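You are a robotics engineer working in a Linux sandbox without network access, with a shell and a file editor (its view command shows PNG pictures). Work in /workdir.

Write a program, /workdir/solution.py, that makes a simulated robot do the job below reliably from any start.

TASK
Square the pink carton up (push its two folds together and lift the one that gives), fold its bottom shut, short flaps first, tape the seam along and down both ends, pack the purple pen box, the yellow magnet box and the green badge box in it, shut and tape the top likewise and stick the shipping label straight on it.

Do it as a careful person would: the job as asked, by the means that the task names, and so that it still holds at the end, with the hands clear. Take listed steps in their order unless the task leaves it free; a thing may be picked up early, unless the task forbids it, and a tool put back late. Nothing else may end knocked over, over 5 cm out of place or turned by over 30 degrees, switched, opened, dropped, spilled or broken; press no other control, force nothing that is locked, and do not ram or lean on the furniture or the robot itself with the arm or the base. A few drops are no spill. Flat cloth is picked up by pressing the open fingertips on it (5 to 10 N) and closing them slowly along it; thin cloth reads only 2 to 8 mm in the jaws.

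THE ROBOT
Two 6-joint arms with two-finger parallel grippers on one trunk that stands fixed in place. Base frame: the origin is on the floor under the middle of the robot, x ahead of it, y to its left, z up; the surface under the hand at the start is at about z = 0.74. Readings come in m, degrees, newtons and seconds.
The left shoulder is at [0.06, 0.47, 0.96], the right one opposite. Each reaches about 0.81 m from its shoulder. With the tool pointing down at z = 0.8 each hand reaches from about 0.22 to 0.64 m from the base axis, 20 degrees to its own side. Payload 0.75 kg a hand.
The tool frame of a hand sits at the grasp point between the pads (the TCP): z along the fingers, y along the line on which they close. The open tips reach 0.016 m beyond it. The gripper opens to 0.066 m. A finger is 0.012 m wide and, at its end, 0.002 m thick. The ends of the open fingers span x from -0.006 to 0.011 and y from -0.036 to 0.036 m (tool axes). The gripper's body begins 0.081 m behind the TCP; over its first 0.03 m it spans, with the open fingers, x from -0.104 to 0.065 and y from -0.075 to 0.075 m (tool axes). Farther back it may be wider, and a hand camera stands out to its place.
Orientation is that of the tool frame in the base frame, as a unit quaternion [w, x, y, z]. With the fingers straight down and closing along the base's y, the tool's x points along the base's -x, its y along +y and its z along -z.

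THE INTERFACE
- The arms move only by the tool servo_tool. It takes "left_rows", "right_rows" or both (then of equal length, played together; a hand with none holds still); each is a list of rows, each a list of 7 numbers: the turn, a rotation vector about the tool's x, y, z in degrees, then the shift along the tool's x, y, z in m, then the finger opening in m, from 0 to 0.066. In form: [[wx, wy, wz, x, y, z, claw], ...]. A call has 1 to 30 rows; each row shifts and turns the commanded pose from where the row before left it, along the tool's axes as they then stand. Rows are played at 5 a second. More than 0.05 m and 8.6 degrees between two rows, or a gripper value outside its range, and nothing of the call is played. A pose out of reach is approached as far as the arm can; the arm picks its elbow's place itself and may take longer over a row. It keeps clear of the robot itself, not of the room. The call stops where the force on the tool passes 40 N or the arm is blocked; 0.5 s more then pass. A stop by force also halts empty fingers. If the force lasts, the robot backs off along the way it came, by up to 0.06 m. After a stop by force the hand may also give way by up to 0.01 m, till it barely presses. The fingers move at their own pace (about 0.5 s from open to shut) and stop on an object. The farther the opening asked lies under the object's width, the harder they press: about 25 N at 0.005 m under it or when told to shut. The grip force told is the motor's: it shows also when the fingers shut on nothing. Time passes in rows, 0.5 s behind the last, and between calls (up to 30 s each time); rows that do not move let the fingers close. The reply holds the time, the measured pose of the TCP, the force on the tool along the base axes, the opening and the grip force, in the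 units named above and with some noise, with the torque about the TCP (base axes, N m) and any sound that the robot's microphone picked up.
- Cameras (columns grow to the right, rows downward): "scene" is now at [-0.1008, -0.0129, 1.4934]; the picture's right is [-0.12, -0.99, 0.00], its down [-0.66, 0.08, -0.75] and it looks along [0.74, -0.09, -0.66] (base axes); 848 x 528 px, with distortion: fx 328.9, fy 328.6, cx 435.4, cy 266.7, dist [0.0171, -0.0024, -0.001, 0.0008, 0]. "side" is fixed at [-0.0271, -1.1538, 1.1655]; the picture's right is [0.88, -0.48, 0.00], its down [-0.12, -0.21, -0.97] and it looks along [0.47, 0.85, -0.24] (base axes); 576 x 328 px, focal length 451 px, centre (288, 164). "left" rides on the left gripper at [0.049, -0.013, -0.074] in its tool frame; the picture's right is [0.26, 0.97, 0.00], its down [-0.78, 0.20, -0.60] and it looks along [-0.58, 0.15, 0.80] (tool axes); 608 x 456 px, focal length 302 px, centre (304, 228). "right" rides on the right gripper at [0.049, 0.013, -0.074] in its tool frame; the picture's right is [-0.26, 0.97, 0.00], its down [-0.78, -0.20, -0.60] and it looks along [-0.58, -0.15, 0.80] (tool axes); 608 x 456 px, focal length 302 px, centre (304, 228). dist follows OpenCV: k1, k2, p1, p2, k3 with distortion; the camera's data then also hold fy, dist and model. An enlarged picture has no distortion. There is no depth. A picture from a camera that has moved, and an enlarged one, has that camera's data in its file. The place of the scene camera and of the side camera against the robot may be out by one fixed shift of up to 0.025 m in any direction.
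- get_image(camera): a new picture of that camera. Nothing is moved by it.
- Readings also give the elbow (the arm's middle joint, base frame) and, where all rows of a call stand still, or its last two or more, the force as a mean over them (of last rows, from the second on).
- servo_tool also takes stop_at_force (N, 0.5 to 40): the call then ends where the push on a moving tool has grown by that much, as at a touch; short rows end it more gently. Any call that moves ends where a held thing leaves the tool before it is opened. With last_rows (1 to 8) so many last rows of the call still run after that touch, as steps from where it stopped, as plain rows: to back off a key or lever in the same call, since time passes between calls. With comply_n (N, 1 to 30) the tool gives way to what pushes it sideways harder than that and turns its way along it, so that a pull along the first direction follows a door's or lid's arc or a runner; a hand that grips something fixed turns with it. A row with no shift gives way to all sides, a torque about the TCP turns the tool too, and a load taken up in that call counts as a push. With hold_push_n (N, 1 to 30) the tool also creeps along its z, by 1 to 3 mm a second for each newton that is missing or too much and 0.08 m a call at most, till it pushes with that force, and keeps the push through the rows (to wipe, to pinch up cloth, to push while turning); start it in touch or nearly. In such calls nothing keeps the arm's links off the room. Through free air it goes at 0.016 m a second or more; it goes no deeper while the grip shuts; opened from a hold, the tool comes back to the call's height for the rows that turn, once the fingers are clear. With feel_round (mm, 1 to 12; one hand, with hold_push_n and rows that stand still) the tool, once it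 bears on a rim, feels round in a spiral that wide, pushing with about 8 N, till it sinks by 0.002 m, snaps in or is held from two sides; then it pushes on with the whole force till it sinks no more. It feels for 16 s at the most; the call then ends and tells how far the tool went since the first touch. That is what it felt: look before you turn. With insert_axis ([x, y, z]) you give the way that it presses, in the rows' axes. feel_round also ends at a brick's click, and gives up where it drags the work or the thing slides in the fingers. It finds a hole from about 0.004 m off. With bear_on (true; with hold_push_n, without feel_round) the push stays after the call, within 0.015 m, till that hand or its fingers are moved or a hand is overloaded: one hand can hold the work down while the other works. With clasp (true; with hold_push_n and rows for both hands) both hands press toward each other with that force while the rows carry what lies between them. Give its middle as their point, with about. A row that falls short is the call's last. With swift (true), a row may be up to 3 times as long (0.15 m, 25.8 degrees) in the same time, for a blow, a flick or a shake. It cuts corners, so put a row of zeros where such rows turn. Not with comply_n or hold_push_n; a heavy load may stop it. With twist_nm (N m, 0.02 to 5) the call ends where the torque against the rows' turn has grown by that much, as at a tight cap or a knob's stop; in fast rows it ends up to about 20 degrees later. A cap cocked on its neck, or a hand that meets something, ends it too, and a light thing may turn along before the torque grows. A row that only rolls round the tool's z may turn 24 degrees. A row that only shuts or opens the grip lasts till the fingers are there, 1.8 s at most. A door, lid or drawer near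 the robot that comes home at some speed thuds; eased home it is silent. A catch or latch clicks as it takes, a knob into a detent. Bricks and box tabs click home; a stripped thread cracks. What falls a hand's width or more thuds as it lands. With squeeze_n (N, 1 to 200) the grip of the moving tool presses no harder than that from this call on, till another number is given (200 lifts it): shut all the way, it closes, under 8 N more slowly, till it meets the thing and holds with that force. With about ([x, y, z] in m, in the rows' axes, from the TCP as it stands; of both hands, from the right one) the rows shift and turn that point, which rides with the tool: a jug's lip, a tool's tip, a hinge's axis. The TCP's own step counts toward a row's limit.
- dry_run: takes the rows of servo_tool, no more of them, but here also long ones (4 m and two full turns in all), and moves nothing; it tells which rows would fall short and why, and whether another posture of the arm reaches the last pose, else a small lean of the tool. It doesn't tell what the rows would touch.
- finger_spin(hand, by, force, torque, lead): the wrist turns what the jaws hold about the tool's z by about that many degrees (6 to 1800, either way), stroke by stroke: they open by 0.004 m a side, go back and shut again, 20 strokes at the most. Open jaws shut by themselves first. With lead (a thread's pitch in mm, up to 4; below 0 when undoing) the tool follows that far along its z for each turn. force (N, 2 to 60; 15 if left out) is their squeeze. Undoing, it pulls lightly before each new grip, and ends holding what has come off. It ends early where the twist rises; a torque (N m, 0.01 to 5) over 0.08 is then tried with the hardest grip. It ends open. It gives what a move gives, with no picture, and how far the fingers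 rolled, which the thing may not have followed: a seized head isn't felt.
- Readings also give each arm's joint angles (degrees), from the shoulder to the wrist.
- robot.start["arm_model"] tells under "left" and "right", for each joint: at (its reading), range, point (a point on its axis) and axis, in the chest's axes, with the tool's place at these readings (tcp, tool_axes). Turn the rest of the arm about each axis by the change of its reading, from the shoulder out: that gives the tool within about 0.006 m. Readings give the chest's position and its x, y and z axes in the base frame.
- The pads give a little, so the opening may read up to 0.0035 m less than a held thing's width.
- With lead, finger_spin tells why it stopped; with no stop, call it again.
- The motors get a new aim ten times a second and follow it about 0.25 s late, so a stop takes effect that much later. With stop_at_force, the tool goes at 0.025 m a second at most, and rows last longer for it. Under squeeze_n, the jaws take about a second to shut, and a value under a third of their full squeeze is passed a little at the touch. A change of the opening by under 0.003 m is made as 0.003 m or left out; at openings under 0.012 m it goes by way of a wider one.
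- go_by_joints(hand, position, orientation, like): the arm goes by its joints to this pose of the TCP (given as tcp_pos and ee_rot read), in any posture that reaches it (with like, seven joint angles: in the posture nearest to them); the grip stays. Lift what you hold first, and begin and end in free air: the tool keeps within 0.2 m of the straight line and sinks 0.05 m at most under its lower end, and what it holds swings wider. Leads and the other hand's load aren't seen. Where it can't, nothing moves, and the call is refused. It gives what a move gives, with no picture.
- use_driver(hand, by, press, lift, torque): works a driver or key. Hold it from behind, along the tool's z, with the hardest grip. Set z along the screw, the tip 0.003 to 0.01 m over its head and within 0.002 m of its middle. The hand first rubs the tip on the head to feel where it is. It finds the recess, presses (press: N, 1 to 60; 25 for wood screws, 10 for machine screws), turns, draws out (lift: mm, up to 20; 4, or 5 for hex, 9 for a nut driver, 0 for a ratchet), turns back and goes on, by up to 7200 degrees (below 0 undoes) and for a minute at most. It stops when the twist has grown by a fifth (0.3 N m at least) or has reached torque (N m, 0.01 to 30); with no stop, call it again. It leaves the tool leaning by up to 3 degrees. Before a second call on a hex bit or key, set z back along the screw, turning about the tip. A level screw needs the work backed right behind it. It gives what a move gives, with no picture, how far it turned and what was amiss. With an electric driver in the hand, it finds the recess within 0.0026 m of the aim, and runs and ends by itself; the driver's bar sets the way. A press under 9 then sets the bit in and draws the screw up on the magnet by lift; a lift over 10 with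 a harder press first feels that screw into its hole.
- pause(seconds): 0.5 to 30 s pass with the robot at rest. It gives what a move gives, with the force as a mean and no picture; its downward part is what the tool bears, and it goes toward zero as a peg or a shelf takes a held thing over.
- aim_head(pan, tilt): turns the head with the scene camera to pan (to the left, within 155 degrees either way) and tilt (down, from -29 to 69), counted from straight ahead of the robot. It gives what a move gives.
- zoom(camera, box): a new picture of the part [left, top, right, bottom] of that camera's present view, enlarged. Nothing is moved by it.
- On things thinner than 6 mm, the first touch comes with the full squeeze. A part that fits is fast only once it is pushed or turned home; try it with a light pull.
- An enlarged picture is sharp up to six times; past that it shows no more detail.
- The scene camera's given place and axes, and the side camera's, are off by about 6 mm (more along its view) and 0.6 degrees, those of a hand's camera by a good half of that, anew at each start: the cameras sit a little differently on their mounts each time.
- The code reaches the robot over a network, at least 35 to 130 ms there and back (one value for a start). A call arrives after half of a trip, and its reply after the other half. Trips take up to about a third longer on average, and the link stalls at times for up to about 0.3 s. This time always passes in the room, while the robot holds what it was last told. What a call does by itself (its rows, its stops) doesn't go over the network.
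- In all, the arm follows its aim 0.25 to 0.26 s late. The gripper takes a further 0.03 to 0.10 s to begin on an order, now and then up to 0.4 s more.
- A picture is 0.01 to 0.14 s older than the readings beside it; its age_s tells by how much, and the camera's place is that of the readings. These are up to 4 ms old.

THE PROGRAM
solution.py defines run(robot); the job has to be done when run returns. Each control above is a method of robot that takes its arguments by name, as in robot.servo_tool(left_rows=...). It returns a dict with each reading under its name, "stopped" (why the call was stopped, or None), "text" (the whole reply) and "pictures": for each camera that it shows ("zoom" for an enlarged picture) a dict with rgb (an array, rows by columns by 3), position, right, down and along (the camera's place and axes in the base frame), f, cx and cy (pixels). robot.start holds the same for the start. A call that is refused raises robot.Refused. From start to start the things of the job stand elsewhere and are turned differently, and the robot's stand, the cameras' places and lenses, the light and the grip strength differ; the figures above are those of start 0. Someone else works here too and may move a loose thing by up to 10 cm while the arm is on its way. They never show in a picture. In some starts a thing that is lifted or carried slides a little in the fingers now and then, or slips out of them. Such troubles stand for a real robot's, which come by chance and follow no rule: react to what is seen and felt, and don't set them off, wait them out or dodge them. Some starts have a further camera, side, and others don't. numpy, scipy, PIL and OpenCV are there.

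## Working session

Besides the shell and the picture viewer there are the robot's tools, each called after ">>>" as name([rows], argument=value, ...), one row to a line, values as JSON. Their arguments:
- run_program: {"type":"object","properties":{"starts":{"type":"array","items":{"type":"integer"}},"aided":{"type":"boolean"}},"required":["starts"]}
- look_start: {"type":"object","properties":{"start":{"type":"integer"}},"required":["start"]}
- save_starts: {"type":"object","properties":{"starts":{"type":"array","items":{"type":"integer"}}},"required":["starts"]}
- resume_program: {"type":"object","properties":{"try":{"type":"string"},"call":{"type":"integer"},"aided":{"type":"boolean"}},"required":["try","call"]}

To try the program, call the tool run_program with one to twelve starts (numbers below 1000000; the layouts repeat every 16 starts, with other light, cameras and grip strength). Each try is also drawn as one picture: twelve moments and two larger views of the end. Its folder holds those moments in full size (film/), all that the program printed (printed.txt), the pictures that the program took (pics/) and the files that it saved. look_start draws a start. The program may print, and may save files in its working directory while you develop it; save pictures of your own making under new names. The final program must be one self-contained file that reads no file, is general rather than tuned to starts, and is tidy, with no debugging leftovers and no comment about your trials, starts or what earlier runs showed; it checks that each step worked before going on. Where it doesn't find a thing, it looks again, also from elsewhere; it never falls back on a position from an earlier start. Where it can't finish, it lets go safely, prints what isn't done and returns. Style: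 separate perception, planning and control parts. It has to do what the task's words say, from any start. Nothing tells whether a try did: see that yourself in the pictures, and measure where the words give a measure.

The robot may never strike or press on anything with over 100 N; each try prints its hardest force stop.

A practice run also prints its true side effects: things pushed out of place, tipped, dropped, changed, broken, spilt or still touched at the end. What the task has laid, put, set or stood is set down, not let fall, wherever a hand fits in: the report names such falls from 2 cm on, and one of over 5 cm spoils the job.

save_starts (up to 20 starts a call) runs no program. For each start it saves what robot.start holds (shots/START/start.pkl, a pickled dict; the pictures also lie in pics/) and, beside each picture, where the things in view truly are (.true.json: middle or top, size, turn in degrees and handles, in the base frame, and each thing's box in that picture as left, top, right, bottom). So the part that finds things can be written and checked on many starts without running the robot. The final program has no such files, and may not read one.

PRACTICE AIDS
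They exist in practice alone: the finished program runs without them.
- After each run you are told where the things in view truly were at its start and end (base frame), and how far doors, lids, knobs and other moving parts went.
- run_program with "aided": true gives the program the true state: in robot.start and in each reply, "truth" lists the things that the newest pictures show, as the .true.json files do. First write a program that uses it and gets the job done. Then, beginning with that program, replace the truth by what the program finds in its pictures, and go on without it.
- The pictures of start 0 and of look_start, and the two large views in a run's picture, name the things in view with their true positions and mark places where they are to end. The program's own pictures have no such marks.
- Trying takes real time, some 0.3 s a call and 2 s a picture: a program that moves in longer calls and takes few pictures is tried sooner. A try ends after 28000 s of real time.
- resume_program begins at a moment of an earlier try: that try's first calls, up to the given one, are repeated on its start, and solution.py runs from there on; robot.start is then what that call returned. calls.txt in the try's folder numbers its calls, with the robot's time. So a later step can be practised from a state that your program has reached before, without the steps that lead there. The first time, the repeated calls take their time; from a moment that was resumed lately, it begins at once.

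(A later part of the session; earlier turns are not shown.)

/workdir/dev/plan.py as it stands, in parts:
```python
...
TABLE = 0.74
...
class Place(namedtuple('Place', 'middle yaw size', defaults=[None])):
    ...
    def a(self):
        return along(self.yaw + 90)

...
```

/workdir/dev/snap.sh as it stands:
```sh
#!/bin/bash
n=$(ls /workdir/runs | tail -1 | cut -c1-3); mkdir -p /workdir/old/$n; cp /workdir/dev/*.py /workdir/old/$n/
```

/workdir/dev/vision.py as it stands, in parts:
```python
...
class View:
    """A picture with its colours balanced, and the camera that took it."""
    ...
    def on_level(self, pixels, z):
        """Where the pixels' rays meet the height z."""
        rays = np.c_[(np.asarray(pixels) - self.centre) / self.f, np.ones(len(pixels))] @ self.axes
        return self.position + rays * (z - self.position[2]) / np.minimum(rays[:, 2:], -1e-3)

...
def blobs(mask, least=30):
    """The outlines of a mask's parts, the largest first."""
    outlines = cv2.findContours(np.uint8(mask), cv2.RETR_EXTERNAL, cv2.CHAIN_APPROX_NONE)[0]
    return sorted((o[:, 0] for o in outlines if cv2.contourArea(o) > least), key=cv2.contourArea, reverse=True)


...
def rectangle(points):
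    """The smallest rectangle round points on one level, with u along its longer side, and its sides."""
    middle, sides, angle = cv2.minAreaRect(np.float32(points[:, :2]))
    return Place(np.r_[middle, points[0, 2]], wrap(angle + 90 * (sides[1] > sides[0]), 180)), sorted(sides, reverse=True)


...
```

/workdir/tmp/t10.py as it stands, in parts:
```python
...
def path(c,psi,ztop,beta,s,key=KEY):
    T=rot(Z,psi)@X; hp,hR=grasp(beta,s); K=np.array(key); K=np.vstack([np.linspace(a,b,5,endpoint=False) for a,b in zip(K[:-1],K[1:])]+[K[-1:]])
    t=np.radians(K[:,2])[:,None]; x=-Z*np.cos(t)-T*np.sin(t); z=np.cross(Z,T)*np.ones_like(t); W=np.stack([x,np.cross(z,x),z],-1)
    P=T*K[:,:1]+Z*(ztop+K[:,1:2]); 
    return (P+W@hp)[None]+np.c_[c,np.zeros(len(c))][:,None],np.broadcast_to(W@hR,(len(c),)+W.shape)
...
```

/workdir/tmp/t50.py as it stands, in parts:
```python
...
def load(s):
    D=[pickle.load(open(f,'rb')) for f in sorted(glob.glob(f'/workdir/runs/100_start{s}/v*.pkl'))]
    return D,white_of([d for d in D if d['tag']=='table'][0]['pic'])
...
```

View /workdir/tmp/s.png

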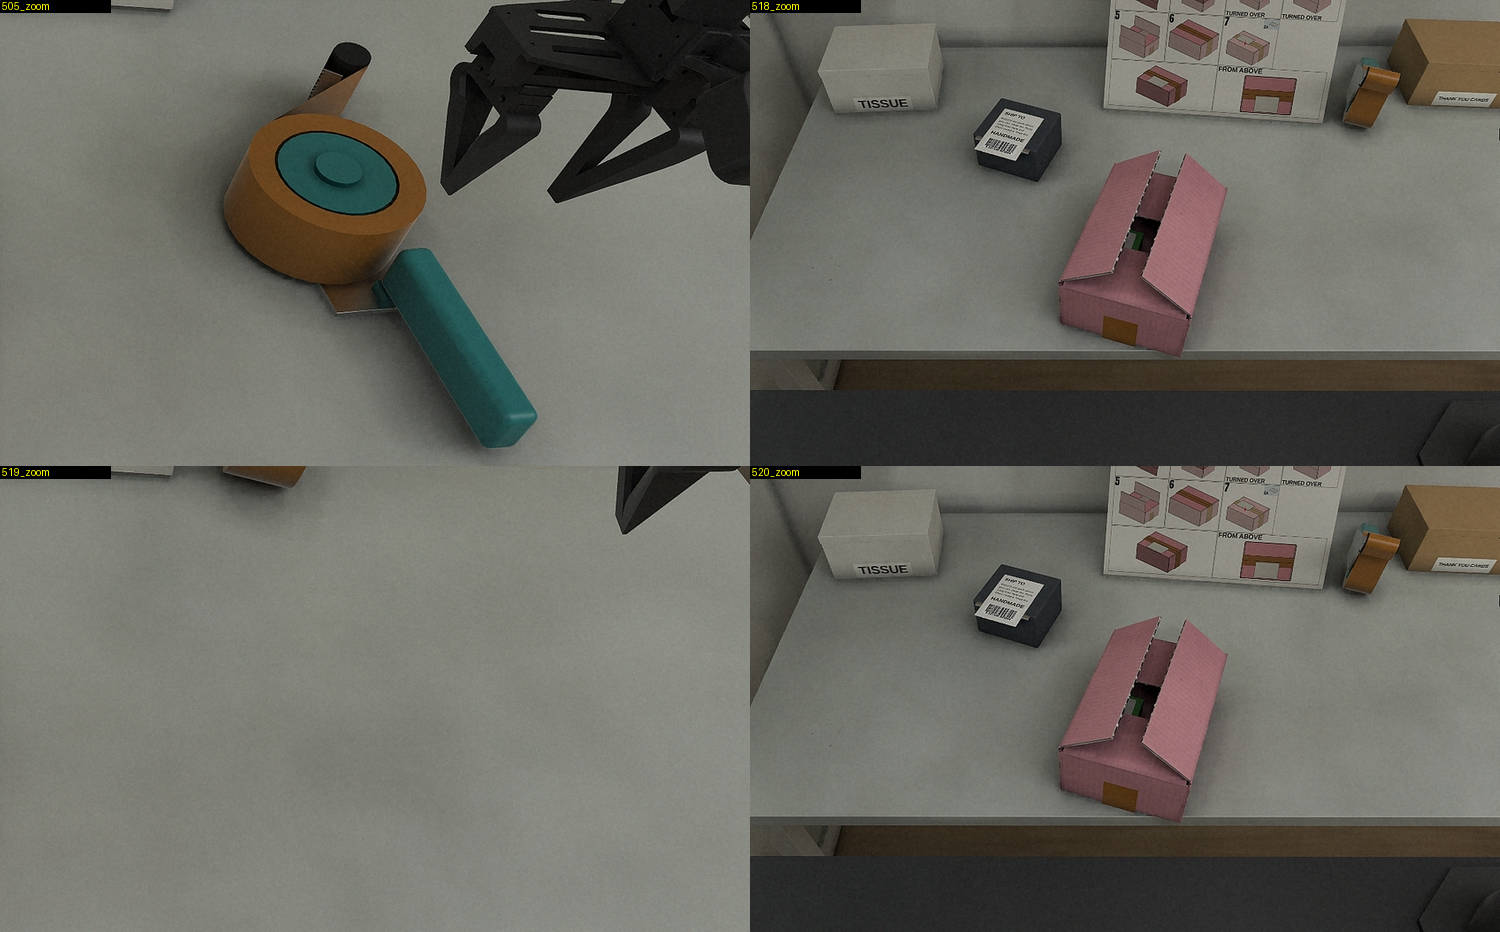

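```bash
cd /workdir; ls runs/107_start32/*.pkl | tail -8 | tr '\n' ' '; cat > tmp/t75.py <<'E'
import sys; sys.path.insert(0,'/workdir/dev')
import pickle,glob
from job import *
np.set_printoptions(precision=3,suppress=True,linewidth=200)
d=pickle.load(open(sys.argv[1],'rb')); v=View(d['pic'],d['white'],d['cam'])
for c in('orange','teal'):
    for o in blobs(v.masks[c],5):
        p=v.on_level(o,TABLE+.029); print(c,p.mean(0),np.round(rectangle(p)[1],3),cv2.contourArea(o))
im=d['pic']['rgb'].copy(); im[v.masks['orange']]=(255,128,0); im[v.masks['teal']]=(0,255,255)
cv2.imwrite('tmp/a.png',cv2.resize(np.hstack([d['pic']['rgb'][:200,600:],im[:200,600:]])[...,::-1],None,fx=2.5,fy=2.5))
E
python3 tmp/t75.py $(ls runs/107_start32/v*.pkl | tail -5 | head -1)
```

```text
runs/107_start32/v448.pkl runs/107_start32/v461.pkl runs/107_start32/v462.pkl runs/107_start32/v463.pkl runs/107_start32/v466.pkl runs/107_start32/v469.pkl runs/107_start32/v470.pkl runs/107_start32/v471.pkl orange [ 0.821 -0.582  0.769] [0.203 0.065] 2003.0
orange [ 0.285 -0.057  0.769] [0.052 0.033] 862.0
orange [ 0.805 -0.368  0.769] [0.096 0.028] 369.5
orange [ 1.021 -0.253  0.769] [0.08  0.014] 131.0
orange [ 0.844 -0.176  0.769] [0.103 0.033] 118.0
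```

View /workdir/tmp/a.png

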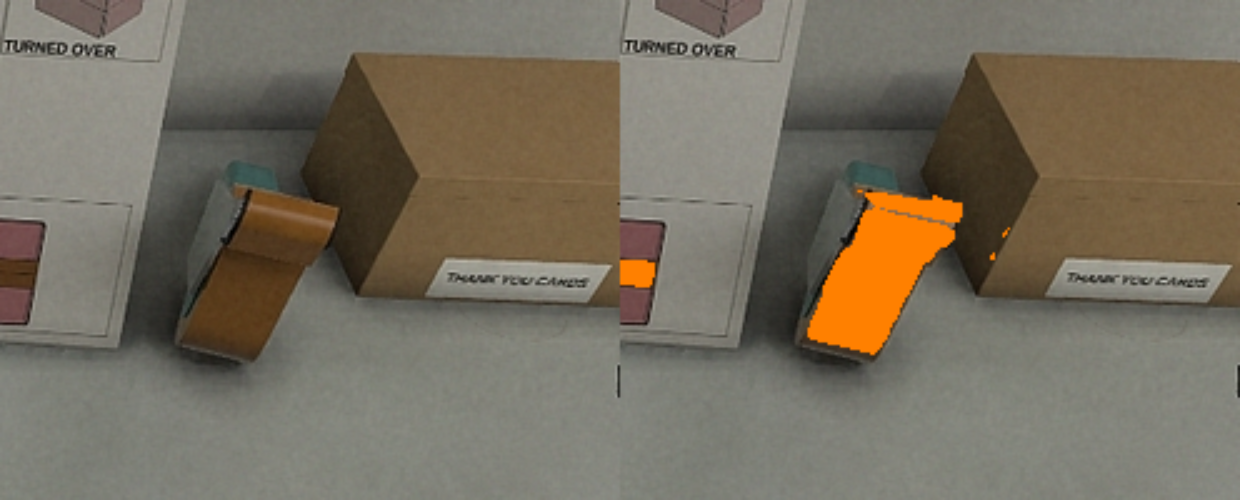

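```bash
cd /workdir; ls dev; wc -l dev/*.py; cat dev/go.sh; cat solution.py
```

```text
__pycache__
bot.py
cam.py
cart.py
core.py
geo.py
go.sh
gunx.py
job.py
kin.py
lab.py
last.sh
log.sh
plan.py
pr.sh
run.py
sheet.py
snap.sh
tail.sh
tp.py
vision.py
   108 dev/bot.py
    30 dev/cam.py
    25 dev/cart.py
   291 dev/core.py
    96 dev/geo.py
    22 dev/gunx.py
   697 dev/job.py
    46 dev/kin.py
    38 dev/lab.py
   500 dev/plan.py
    90 dev/run.py
    14 dev/sheet.py
    15 dev/tp.py
   463 dev/vision.py
  2435 total
#!/bin/bash
# usage: go.sh "stage stage from..to" [RUN_startS/mark] [gun|peek]   -> writes solution.py
cd /workdir; dev/snap.sh
S=None; [ -n "$2" ] && S="'/workdir/runs/$2.pkl'"
cat > solution.py <<F
import sys; sys.path.insert(0,'/workdir/dev')
from run import go
def run(robot): go(robot,'$1',$S,'$3')
F
import sys; sys.path.insert(0,'/workdir/dev')
from run import *
def drops(j):
    j.withdraw(); j.tidy_gun(); h=j.hands
    for k,share in ((0,1),(1,0.5),(1,1),(2,0.6),(3,1),(4,1)):
        g=j.gun; c=j.look(); move=h.move
        ways=plan_gun_lift(g.lying)[1][-1:]+plan_gun_approach(c,FRESH_HOLD)+[plan_tape(c,FRESH_HOLD,0.162,-0.044,-15)]
        old=job.plan_gun_approach; job.plan_gun_approach=lambda *a:[]
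        try:
            g.take(c)
            if k: h.move(right=ways[1:k]+[between(ways[k-1],ways[k],share)])
            h.fingers('right',OPEN); h.call('pause',seconds=2)
        except Trouble as e: print('slip',e)
        job.plan_gun_approach=old; g.hold=None
        print('DROP',k,share); j.withdraw(); j.eyes.view(*j.eyes.WHOLE); j.tidy_gun()
def run(robot): go(robot,[drops],'/workdir/runs/103_start32/long2.pkl','')
```

```bash
cd /workdir; cat dev/core.py
```

```text
from collections import namedtuple
from functools import partial
from itertools import product

import cv2
import numpy as np
from scipy.spatial.transform import Rotation

X, Y, Z = np.eye(3)
HANDS = {'left': 1, 'right': -1}
OPEN, SHUT, TIP = 0.066, 0.0, 0.016


class Trouble(Exception):
    """A step did not work."""


def require(condition, trouble):
    if not condition:
        raise Trouble(trouble)


# ---------------------------------------------------------------- geometry

def unit(v):
    v = np.asarray(v, float)
    return v / np.linalg.norm(v)


def rot(axis, degrees):
    x, y, z = unit(axis)
    k = np.array([[0, -z, y], [z, 0, -x], [-y, x, 0]])
    a = np.radians(degrees)
    return np.eye(3) + np.sin(a) * k + (1 - np.cos(a)) * k @ k


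def sind(a):
    return np.sin(np.radians(a))


def cosd(a):
    return np.cos(np.radians(a))


def wrap(a, period=360):
    return (a + period / 2) % period - period / 2


def heading(v):
    return np.degrees(np.arctan2(v[1], v[0]))


def along(degrees):
    return np.array([cosd(degrees), sind(degrees), 0])


def rotvec(R):
    return Rotation.from_matrix(R).as_rotvec(degrees=True)


def turned(v):
    return Rotation.from_rotvec(v, degrees=True).as_matrix()


def angle_between(A, B):
    return np.linalg.norm(rotvec(A.T @ B))


def slerp(A, B, t):
    return A @ turned(rotvec(A.T @ B) * t)


def frame(z, x=None, y=None):
    """Tool axes with the fingers along z, and x or y as near to the given direction as may be."""
    z = unit(z)
    x = np.cross(y, z) if x is None else np.asarray(x, float)
    x = unit(x - z * (x @ z))
    return np.column_stack([x, np.cross(z, x), z])


def leaning(direction, lean):
    """Tool axes with the fingers lean degrees from straight down toward direction, the hand's camera below."""
    return frame(direction * sind(lean) - Z * cosd(lean), x=-direction * cosd(lean) - Z * sind(lean))


# -------------------------------------------------------------- kinematics

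UPPER_ARM, FOREARM, WRIST, ELBOW_BEND = 0.3059, 0.300, 0.1997, 11.27
JOINT_RANGE = np.array([[-175, 175], [-104, 70], [25, 178], [-175, 175], [-105, 126], [-175, 175]], float)
JOINT_STIFFNESS = np.array([45, 250, 230, 35, 70, 35])     # N m per radian
JOINT_LAG = np.array([0.25, 0.5, 0.45, 0.25, 0.25, 0.25])  # degrees by which friction holds a joint back
LINK_WEIGHTS = (7.5, 4.0, 1.8)                             # N at the elbow, the wrist and the TCP


def shoulder(hand):
    return np.array([0.06, 0.47 * HANDS[hand], 0.96])


def chain(hand, q):
    """The joints' axes, a point on each, and the pose of the TCP."""
    s, base = HANDS[hand], shoulder(hand)
    waist = rot(Z, -s * q[0])
    elbow = base + waist @ rot(Y, q[1] + ELBOW_BEND) @ Z * UPPER_ARM
    arm = waist @ rot(Y, q[1] + q[2])
    wrist = elbow + arm @ Z * FOREARM
    rolled = arm @ rot(Z, -s * q[3])
    R = rolled @ rot(Y, q[4]) @ rot(Z, -s * q[5])
    axes = np.array([-s * Z, waist @ Y, waist @ Y, -s * arm @ Z, rolled @ Y, -s * R @ Z])
    return axes, np.array([base, base, elbow, wrist, wrist, wrist]), wrist + R @ Z * WRIST, R


def forward(hand, q):
    return chain(hand, q)[2:]


def inverse(hand, p, R, near):
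    """The joint angles for a pose, with the wrist turned most like in near; None if it is out of reach."""
    s = HANDS[hand]
    w = p - R @ Z * WRIST - shoulder(hand)
    d = np.linalg.norm(w)
    if not 0.05 < d < UPPER_ARM + FOREARM:
        return None
    upper = np.degrees(np.arccos((UPPER_ARM ** 2 + d * d - FOREARM ** 2) / (2 * UPPER_ARM * d)))
    lower = np.degrees(np.arccos((FOREARM ** 2 + d * d - UPPER_ARM ** 2) / (2 * FOREARM * d)))
    slope = np.degrees(np.arccos(w[2] / d))
    arm = [-s * heading(w), slope - upper - ELBOW_BEND, upper + lower + ELBOW_BEND]
    M = (rot(Z, heading(w)) @ rot(Y, slope + lower)).T @ R
    bend, first, last = np.degrees(np.arccos(np.clip(M[2, 2], -1, 1))), heading(M[:, 2]), heading([-M[2, 0], M[2, 1]])
    options = [np.array(arm + [wrap(-s * (first + flip)), sign * bend, wrap(-s * (last + flip))])
               for flip, sign in ((0, 1), (180, -1))]
    return min(options, key=lambda q: np.abs(q - near)[3:].sum())


def joint_room(q):
    """Degrees left to the nearest end of a joint's range."""
    return -90.0 if q is None else np.minimum(q - JOINT_RANGE[:, 0], JOINT_RANGE[:, 1] - q).min()


def give(hand, q, loads):
    """Degrees by which the joints yield to the arm's weight and to loads: (point in the tool's axes, force)."""
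    axes, points, p, R = chain(hand, q)
    forces = [(at, -weight * Z, joints) for at, weight, joints in zip((points[2], points[3], p), LINK_WEIGHTS, (2, 3, 6))]
    forces += [(p + R @ at, force, 6) for at, force in loads]
    torque = sum((axes * np.cross(at - points, force)).sum(1) * (np.arange(6) < joints) for at, force, joints in forces)
    return np.degrees(torque / JOINT_STIFFNESS)


# ------------------------------------------------------------- arm control

Way = namedtuple('Way', 'p R grip push', defaults=(None, None, None, None))
Way.__doc__ = """Where the TCP is to be, the opening, and the force to be put on what it touches; None keeps a value."""


class Arm:
    """What one arm has been told, and how its soft joints are allowed for."""

    def __init__(self, hand, reading):
        self.hand, self.offset = hand, np.zeros(6)
        self.read(reading)
        self.grip = OPEN
        self.contact = Z * TIP
        self.load = []
        self.restart()

    def read(self, reading):
        """The joints truly stand by their offsets away from what they read."""
        self.reading = reading
        self.q = np.array(reading[self.hand + '_joint angles'])[[0, 1, 3, 4, 5, 6]] + self.offset
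        self.p, self.R = forward(self.hand, self.q)
        self.gap = reading[self.hand + '_finger_gap']
        self.force = np.array(reading.get(self.hand + '_mean force', reading[self.hand + '_force']))

    def restart(self):
        """Take the pose that is read for the commanded one, as the robot does at the start and after a stop."""
        w, x, y, z = self.reading[self.hand + '_ee_rot']
        self.aim = self.accepted = (np.array(self.reading[self.hand + '_tcp_pos']), Rotation.from_quat([x, y, z, w]).as_matrix())
        self.replan()

    def replan(self):
        """Let the next move begin where the arm is."""
        self.way = Way(self.p, self.R, self.grip, np.zeros(3))
        self.joints, self.drag, self.trim = self.q, np.zeros(6), np.zeros(6)

    @property
    def tip(self):
        return self.p + self.R @ self.contact

    @property
    def miss(self):
        """How far the tip is from where it was to be."""
        return self.tip - self.way.p - self.way.R @ self.contact

    def aim_at(self, way):
        """The pose to command so that the arm comes to rest at way."""
        q = inverse(self.hand, way.p, way.R, self.joints)
        require(joint_room(q) >= 0, f'the {self.hand} arm does not reach {np.round(way.p, 3)}')
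        self.drag = np.clip(self.drag + (q - self.joints) / 0.4, -1, 1)
        self.joints, self.way = q, way
        wanted = q - give(self.hand, q, self.load + [(self.contact, -way.push)]) + self.drag * JOINT_LAG + self.trim - self.offset
        return forward(self.hand, np.clip(wanted, JOINT_RANGE[:, 0] - [0, 0, 8, 0, 0, 0], JOINT_RANGE[:, 1]))


def filled(way, before):
    return Way(*(old if new is None else new for new, old in zip(Way(*way), before)))


def between(a, b, t):
    return Way(a.p + (b.p - a.p) * t, slerp(a.R, b.R, t), b.grip, a.push + (np.asarray(b.push) - a.push) * t)


class Arms:
    """Moves both arms through poses in the base frame."""

    ROW_TIME, ROWS_A_CALL, ROW_SHIFT, ROW_TURN = 0.2, 30, 0.048, 8.3

    def __init__(self, robot):
        self.robot = robot
        self.arm = {hand: Arm(hand, robot.start) for hand in HANDS}
        self.sounds = ''

    def __getitem__(self, hand):
        return self.arm[hand]

    def call(self, name, **arguments):
        """Use a control of the robot. No move is meant to end in a stop."""
        try:
            reply = getattr(self.robot, name)(**arguments)
        except self.robot.Refused as refusal:
            for arm in self.arm.values():
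                arm.aim = arm.accepted
            raise Trouble(f'the robot refused: {refusal}')
        for arm in self.arm.values():
            if arm.hand + '_tcp_pos' in reply:
                arm.read(reply)
            if reply.get('stopped'):
                arm.restart()
            arm.accepted = arm.aim
        self.sounds += ''.join(line for line in reply['text'].split('\n') if line.startswith('heard'))
        require(not reply.get('stopped'), reply.get('stopped'))
        return reply

    def jump(self, hand, p, R, like):
        """Go by the joints, through free air, to the posture most like the given one."""
        arm = self[hand]
        posture = inverse(hand, p, R, np.array(like, float))
        require(posture is not None, f'the {hand} arm does not reach {np.round(p, 3)}')
        arm.joints, arm.trim, arm.drag = posture, np.zeros(6), np.sign(posture - arm.q)
        arm.aim = arm.aim_at(Way(p, R, arm.grip, np.zeros(3)))
        x, y, z, w = Rotation.from_matrix(arm.aim[1]).as_quat().tolist()
        self.call('go_by_joints', hand=hand, position=arm.aim[0].tolist(), orientation=[w, x, y, z], like=np.insert(posture, 2, 0).tolist())

    def move(self, speed=0.15, turn=38, rest=1, options=None, **ways):
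        """Take each named hand through its list of ways, both in step."""
        ways = {hand: w if isinstance(w, list) else [w] for hand, w in ways.items()}
        aims = {hand: [] for hand in ways}
        for k in range(max(map(len, ways.values()))):
            legs = {hand: (self[hand].way, filled(w[min(k, len(w) - 1)], self[hand].way)) for hand, w in ways.items()}
            seconds = max(max(np.linalg.norm(b.p - a.p) / speed, angle_between(a.R, b.R) / turn,
                              np.linalg.norm(b.push - a.push) / 10) for a, b in legs.values())
            steps = max(1, int(np.ceil(seconds / self.ROW_TIME - 1e-6)))
            for i in range(1, steps + 1):
                for hand, (a, b) in legs.items():
                    aims[hand].append((*self[hand].aim_at(between(a, b, i / steps)), b.grip))
        self.play({hand: a + a[-1:] * rest for hand, a in aims.items()}, options or {})

    def play(self, aims, options):
        rows = {hand: [] for hand in aims}
        for targets in zip(*aims.values()):
            pairs = [(self[hand], target) for hand, target in zip(aims, targets)]
            parts = int(np.ceil(max(max(np.linalg.norm(p - arm.aim[0]) / self.ROW_SHIFT,
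                                        angle_between(arm.aim[1], R) / self.ROW_TURN, 1) for arm, (p, R, _) in pairs)))
            for arm, (p, R, grip) in pairs:
                (p0, R0), step = arm.aim, rotvec(arm.aim[1].T @ R) / parts
                rows[arm.hand] += [[*step.tolist(), *((R0 @ turned(step * i)).T @ (p - p0) / parts).tolist(), float(grip)]
                                   for i in range(parts)]
                arm.aim, arm.grip = (p, R), grip
        for first in range(0, len(next(iter(rows.values()))), self.ROWS_A_CALL):
            batch = {hand + '_rows': r[first:first + self.ROWS_A_CALL] for hand, r in rows.items()}
            self.call('servo_tool', **batch, **options)

    def settle(self, *hands):
        """In free air: take up what is left between the wanted and the read pose."""
        for hand in hands:
            self[hand].trim += np.clip(self[hand].joints - self[hand].q, -3, 3) * 0.8
        self.move(**{hand: Way() for hand in hands})

    def shift(self, hand, by, **how):
        self.move(**{hand: Way(self[hand].way.p + by)}, **how)

    def fingers(self, hand, opening, squeeze=200):
        self.move(**{hand: Way(grip=opening)}, rest=0, options={'squeeze_n': squeeze})
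```

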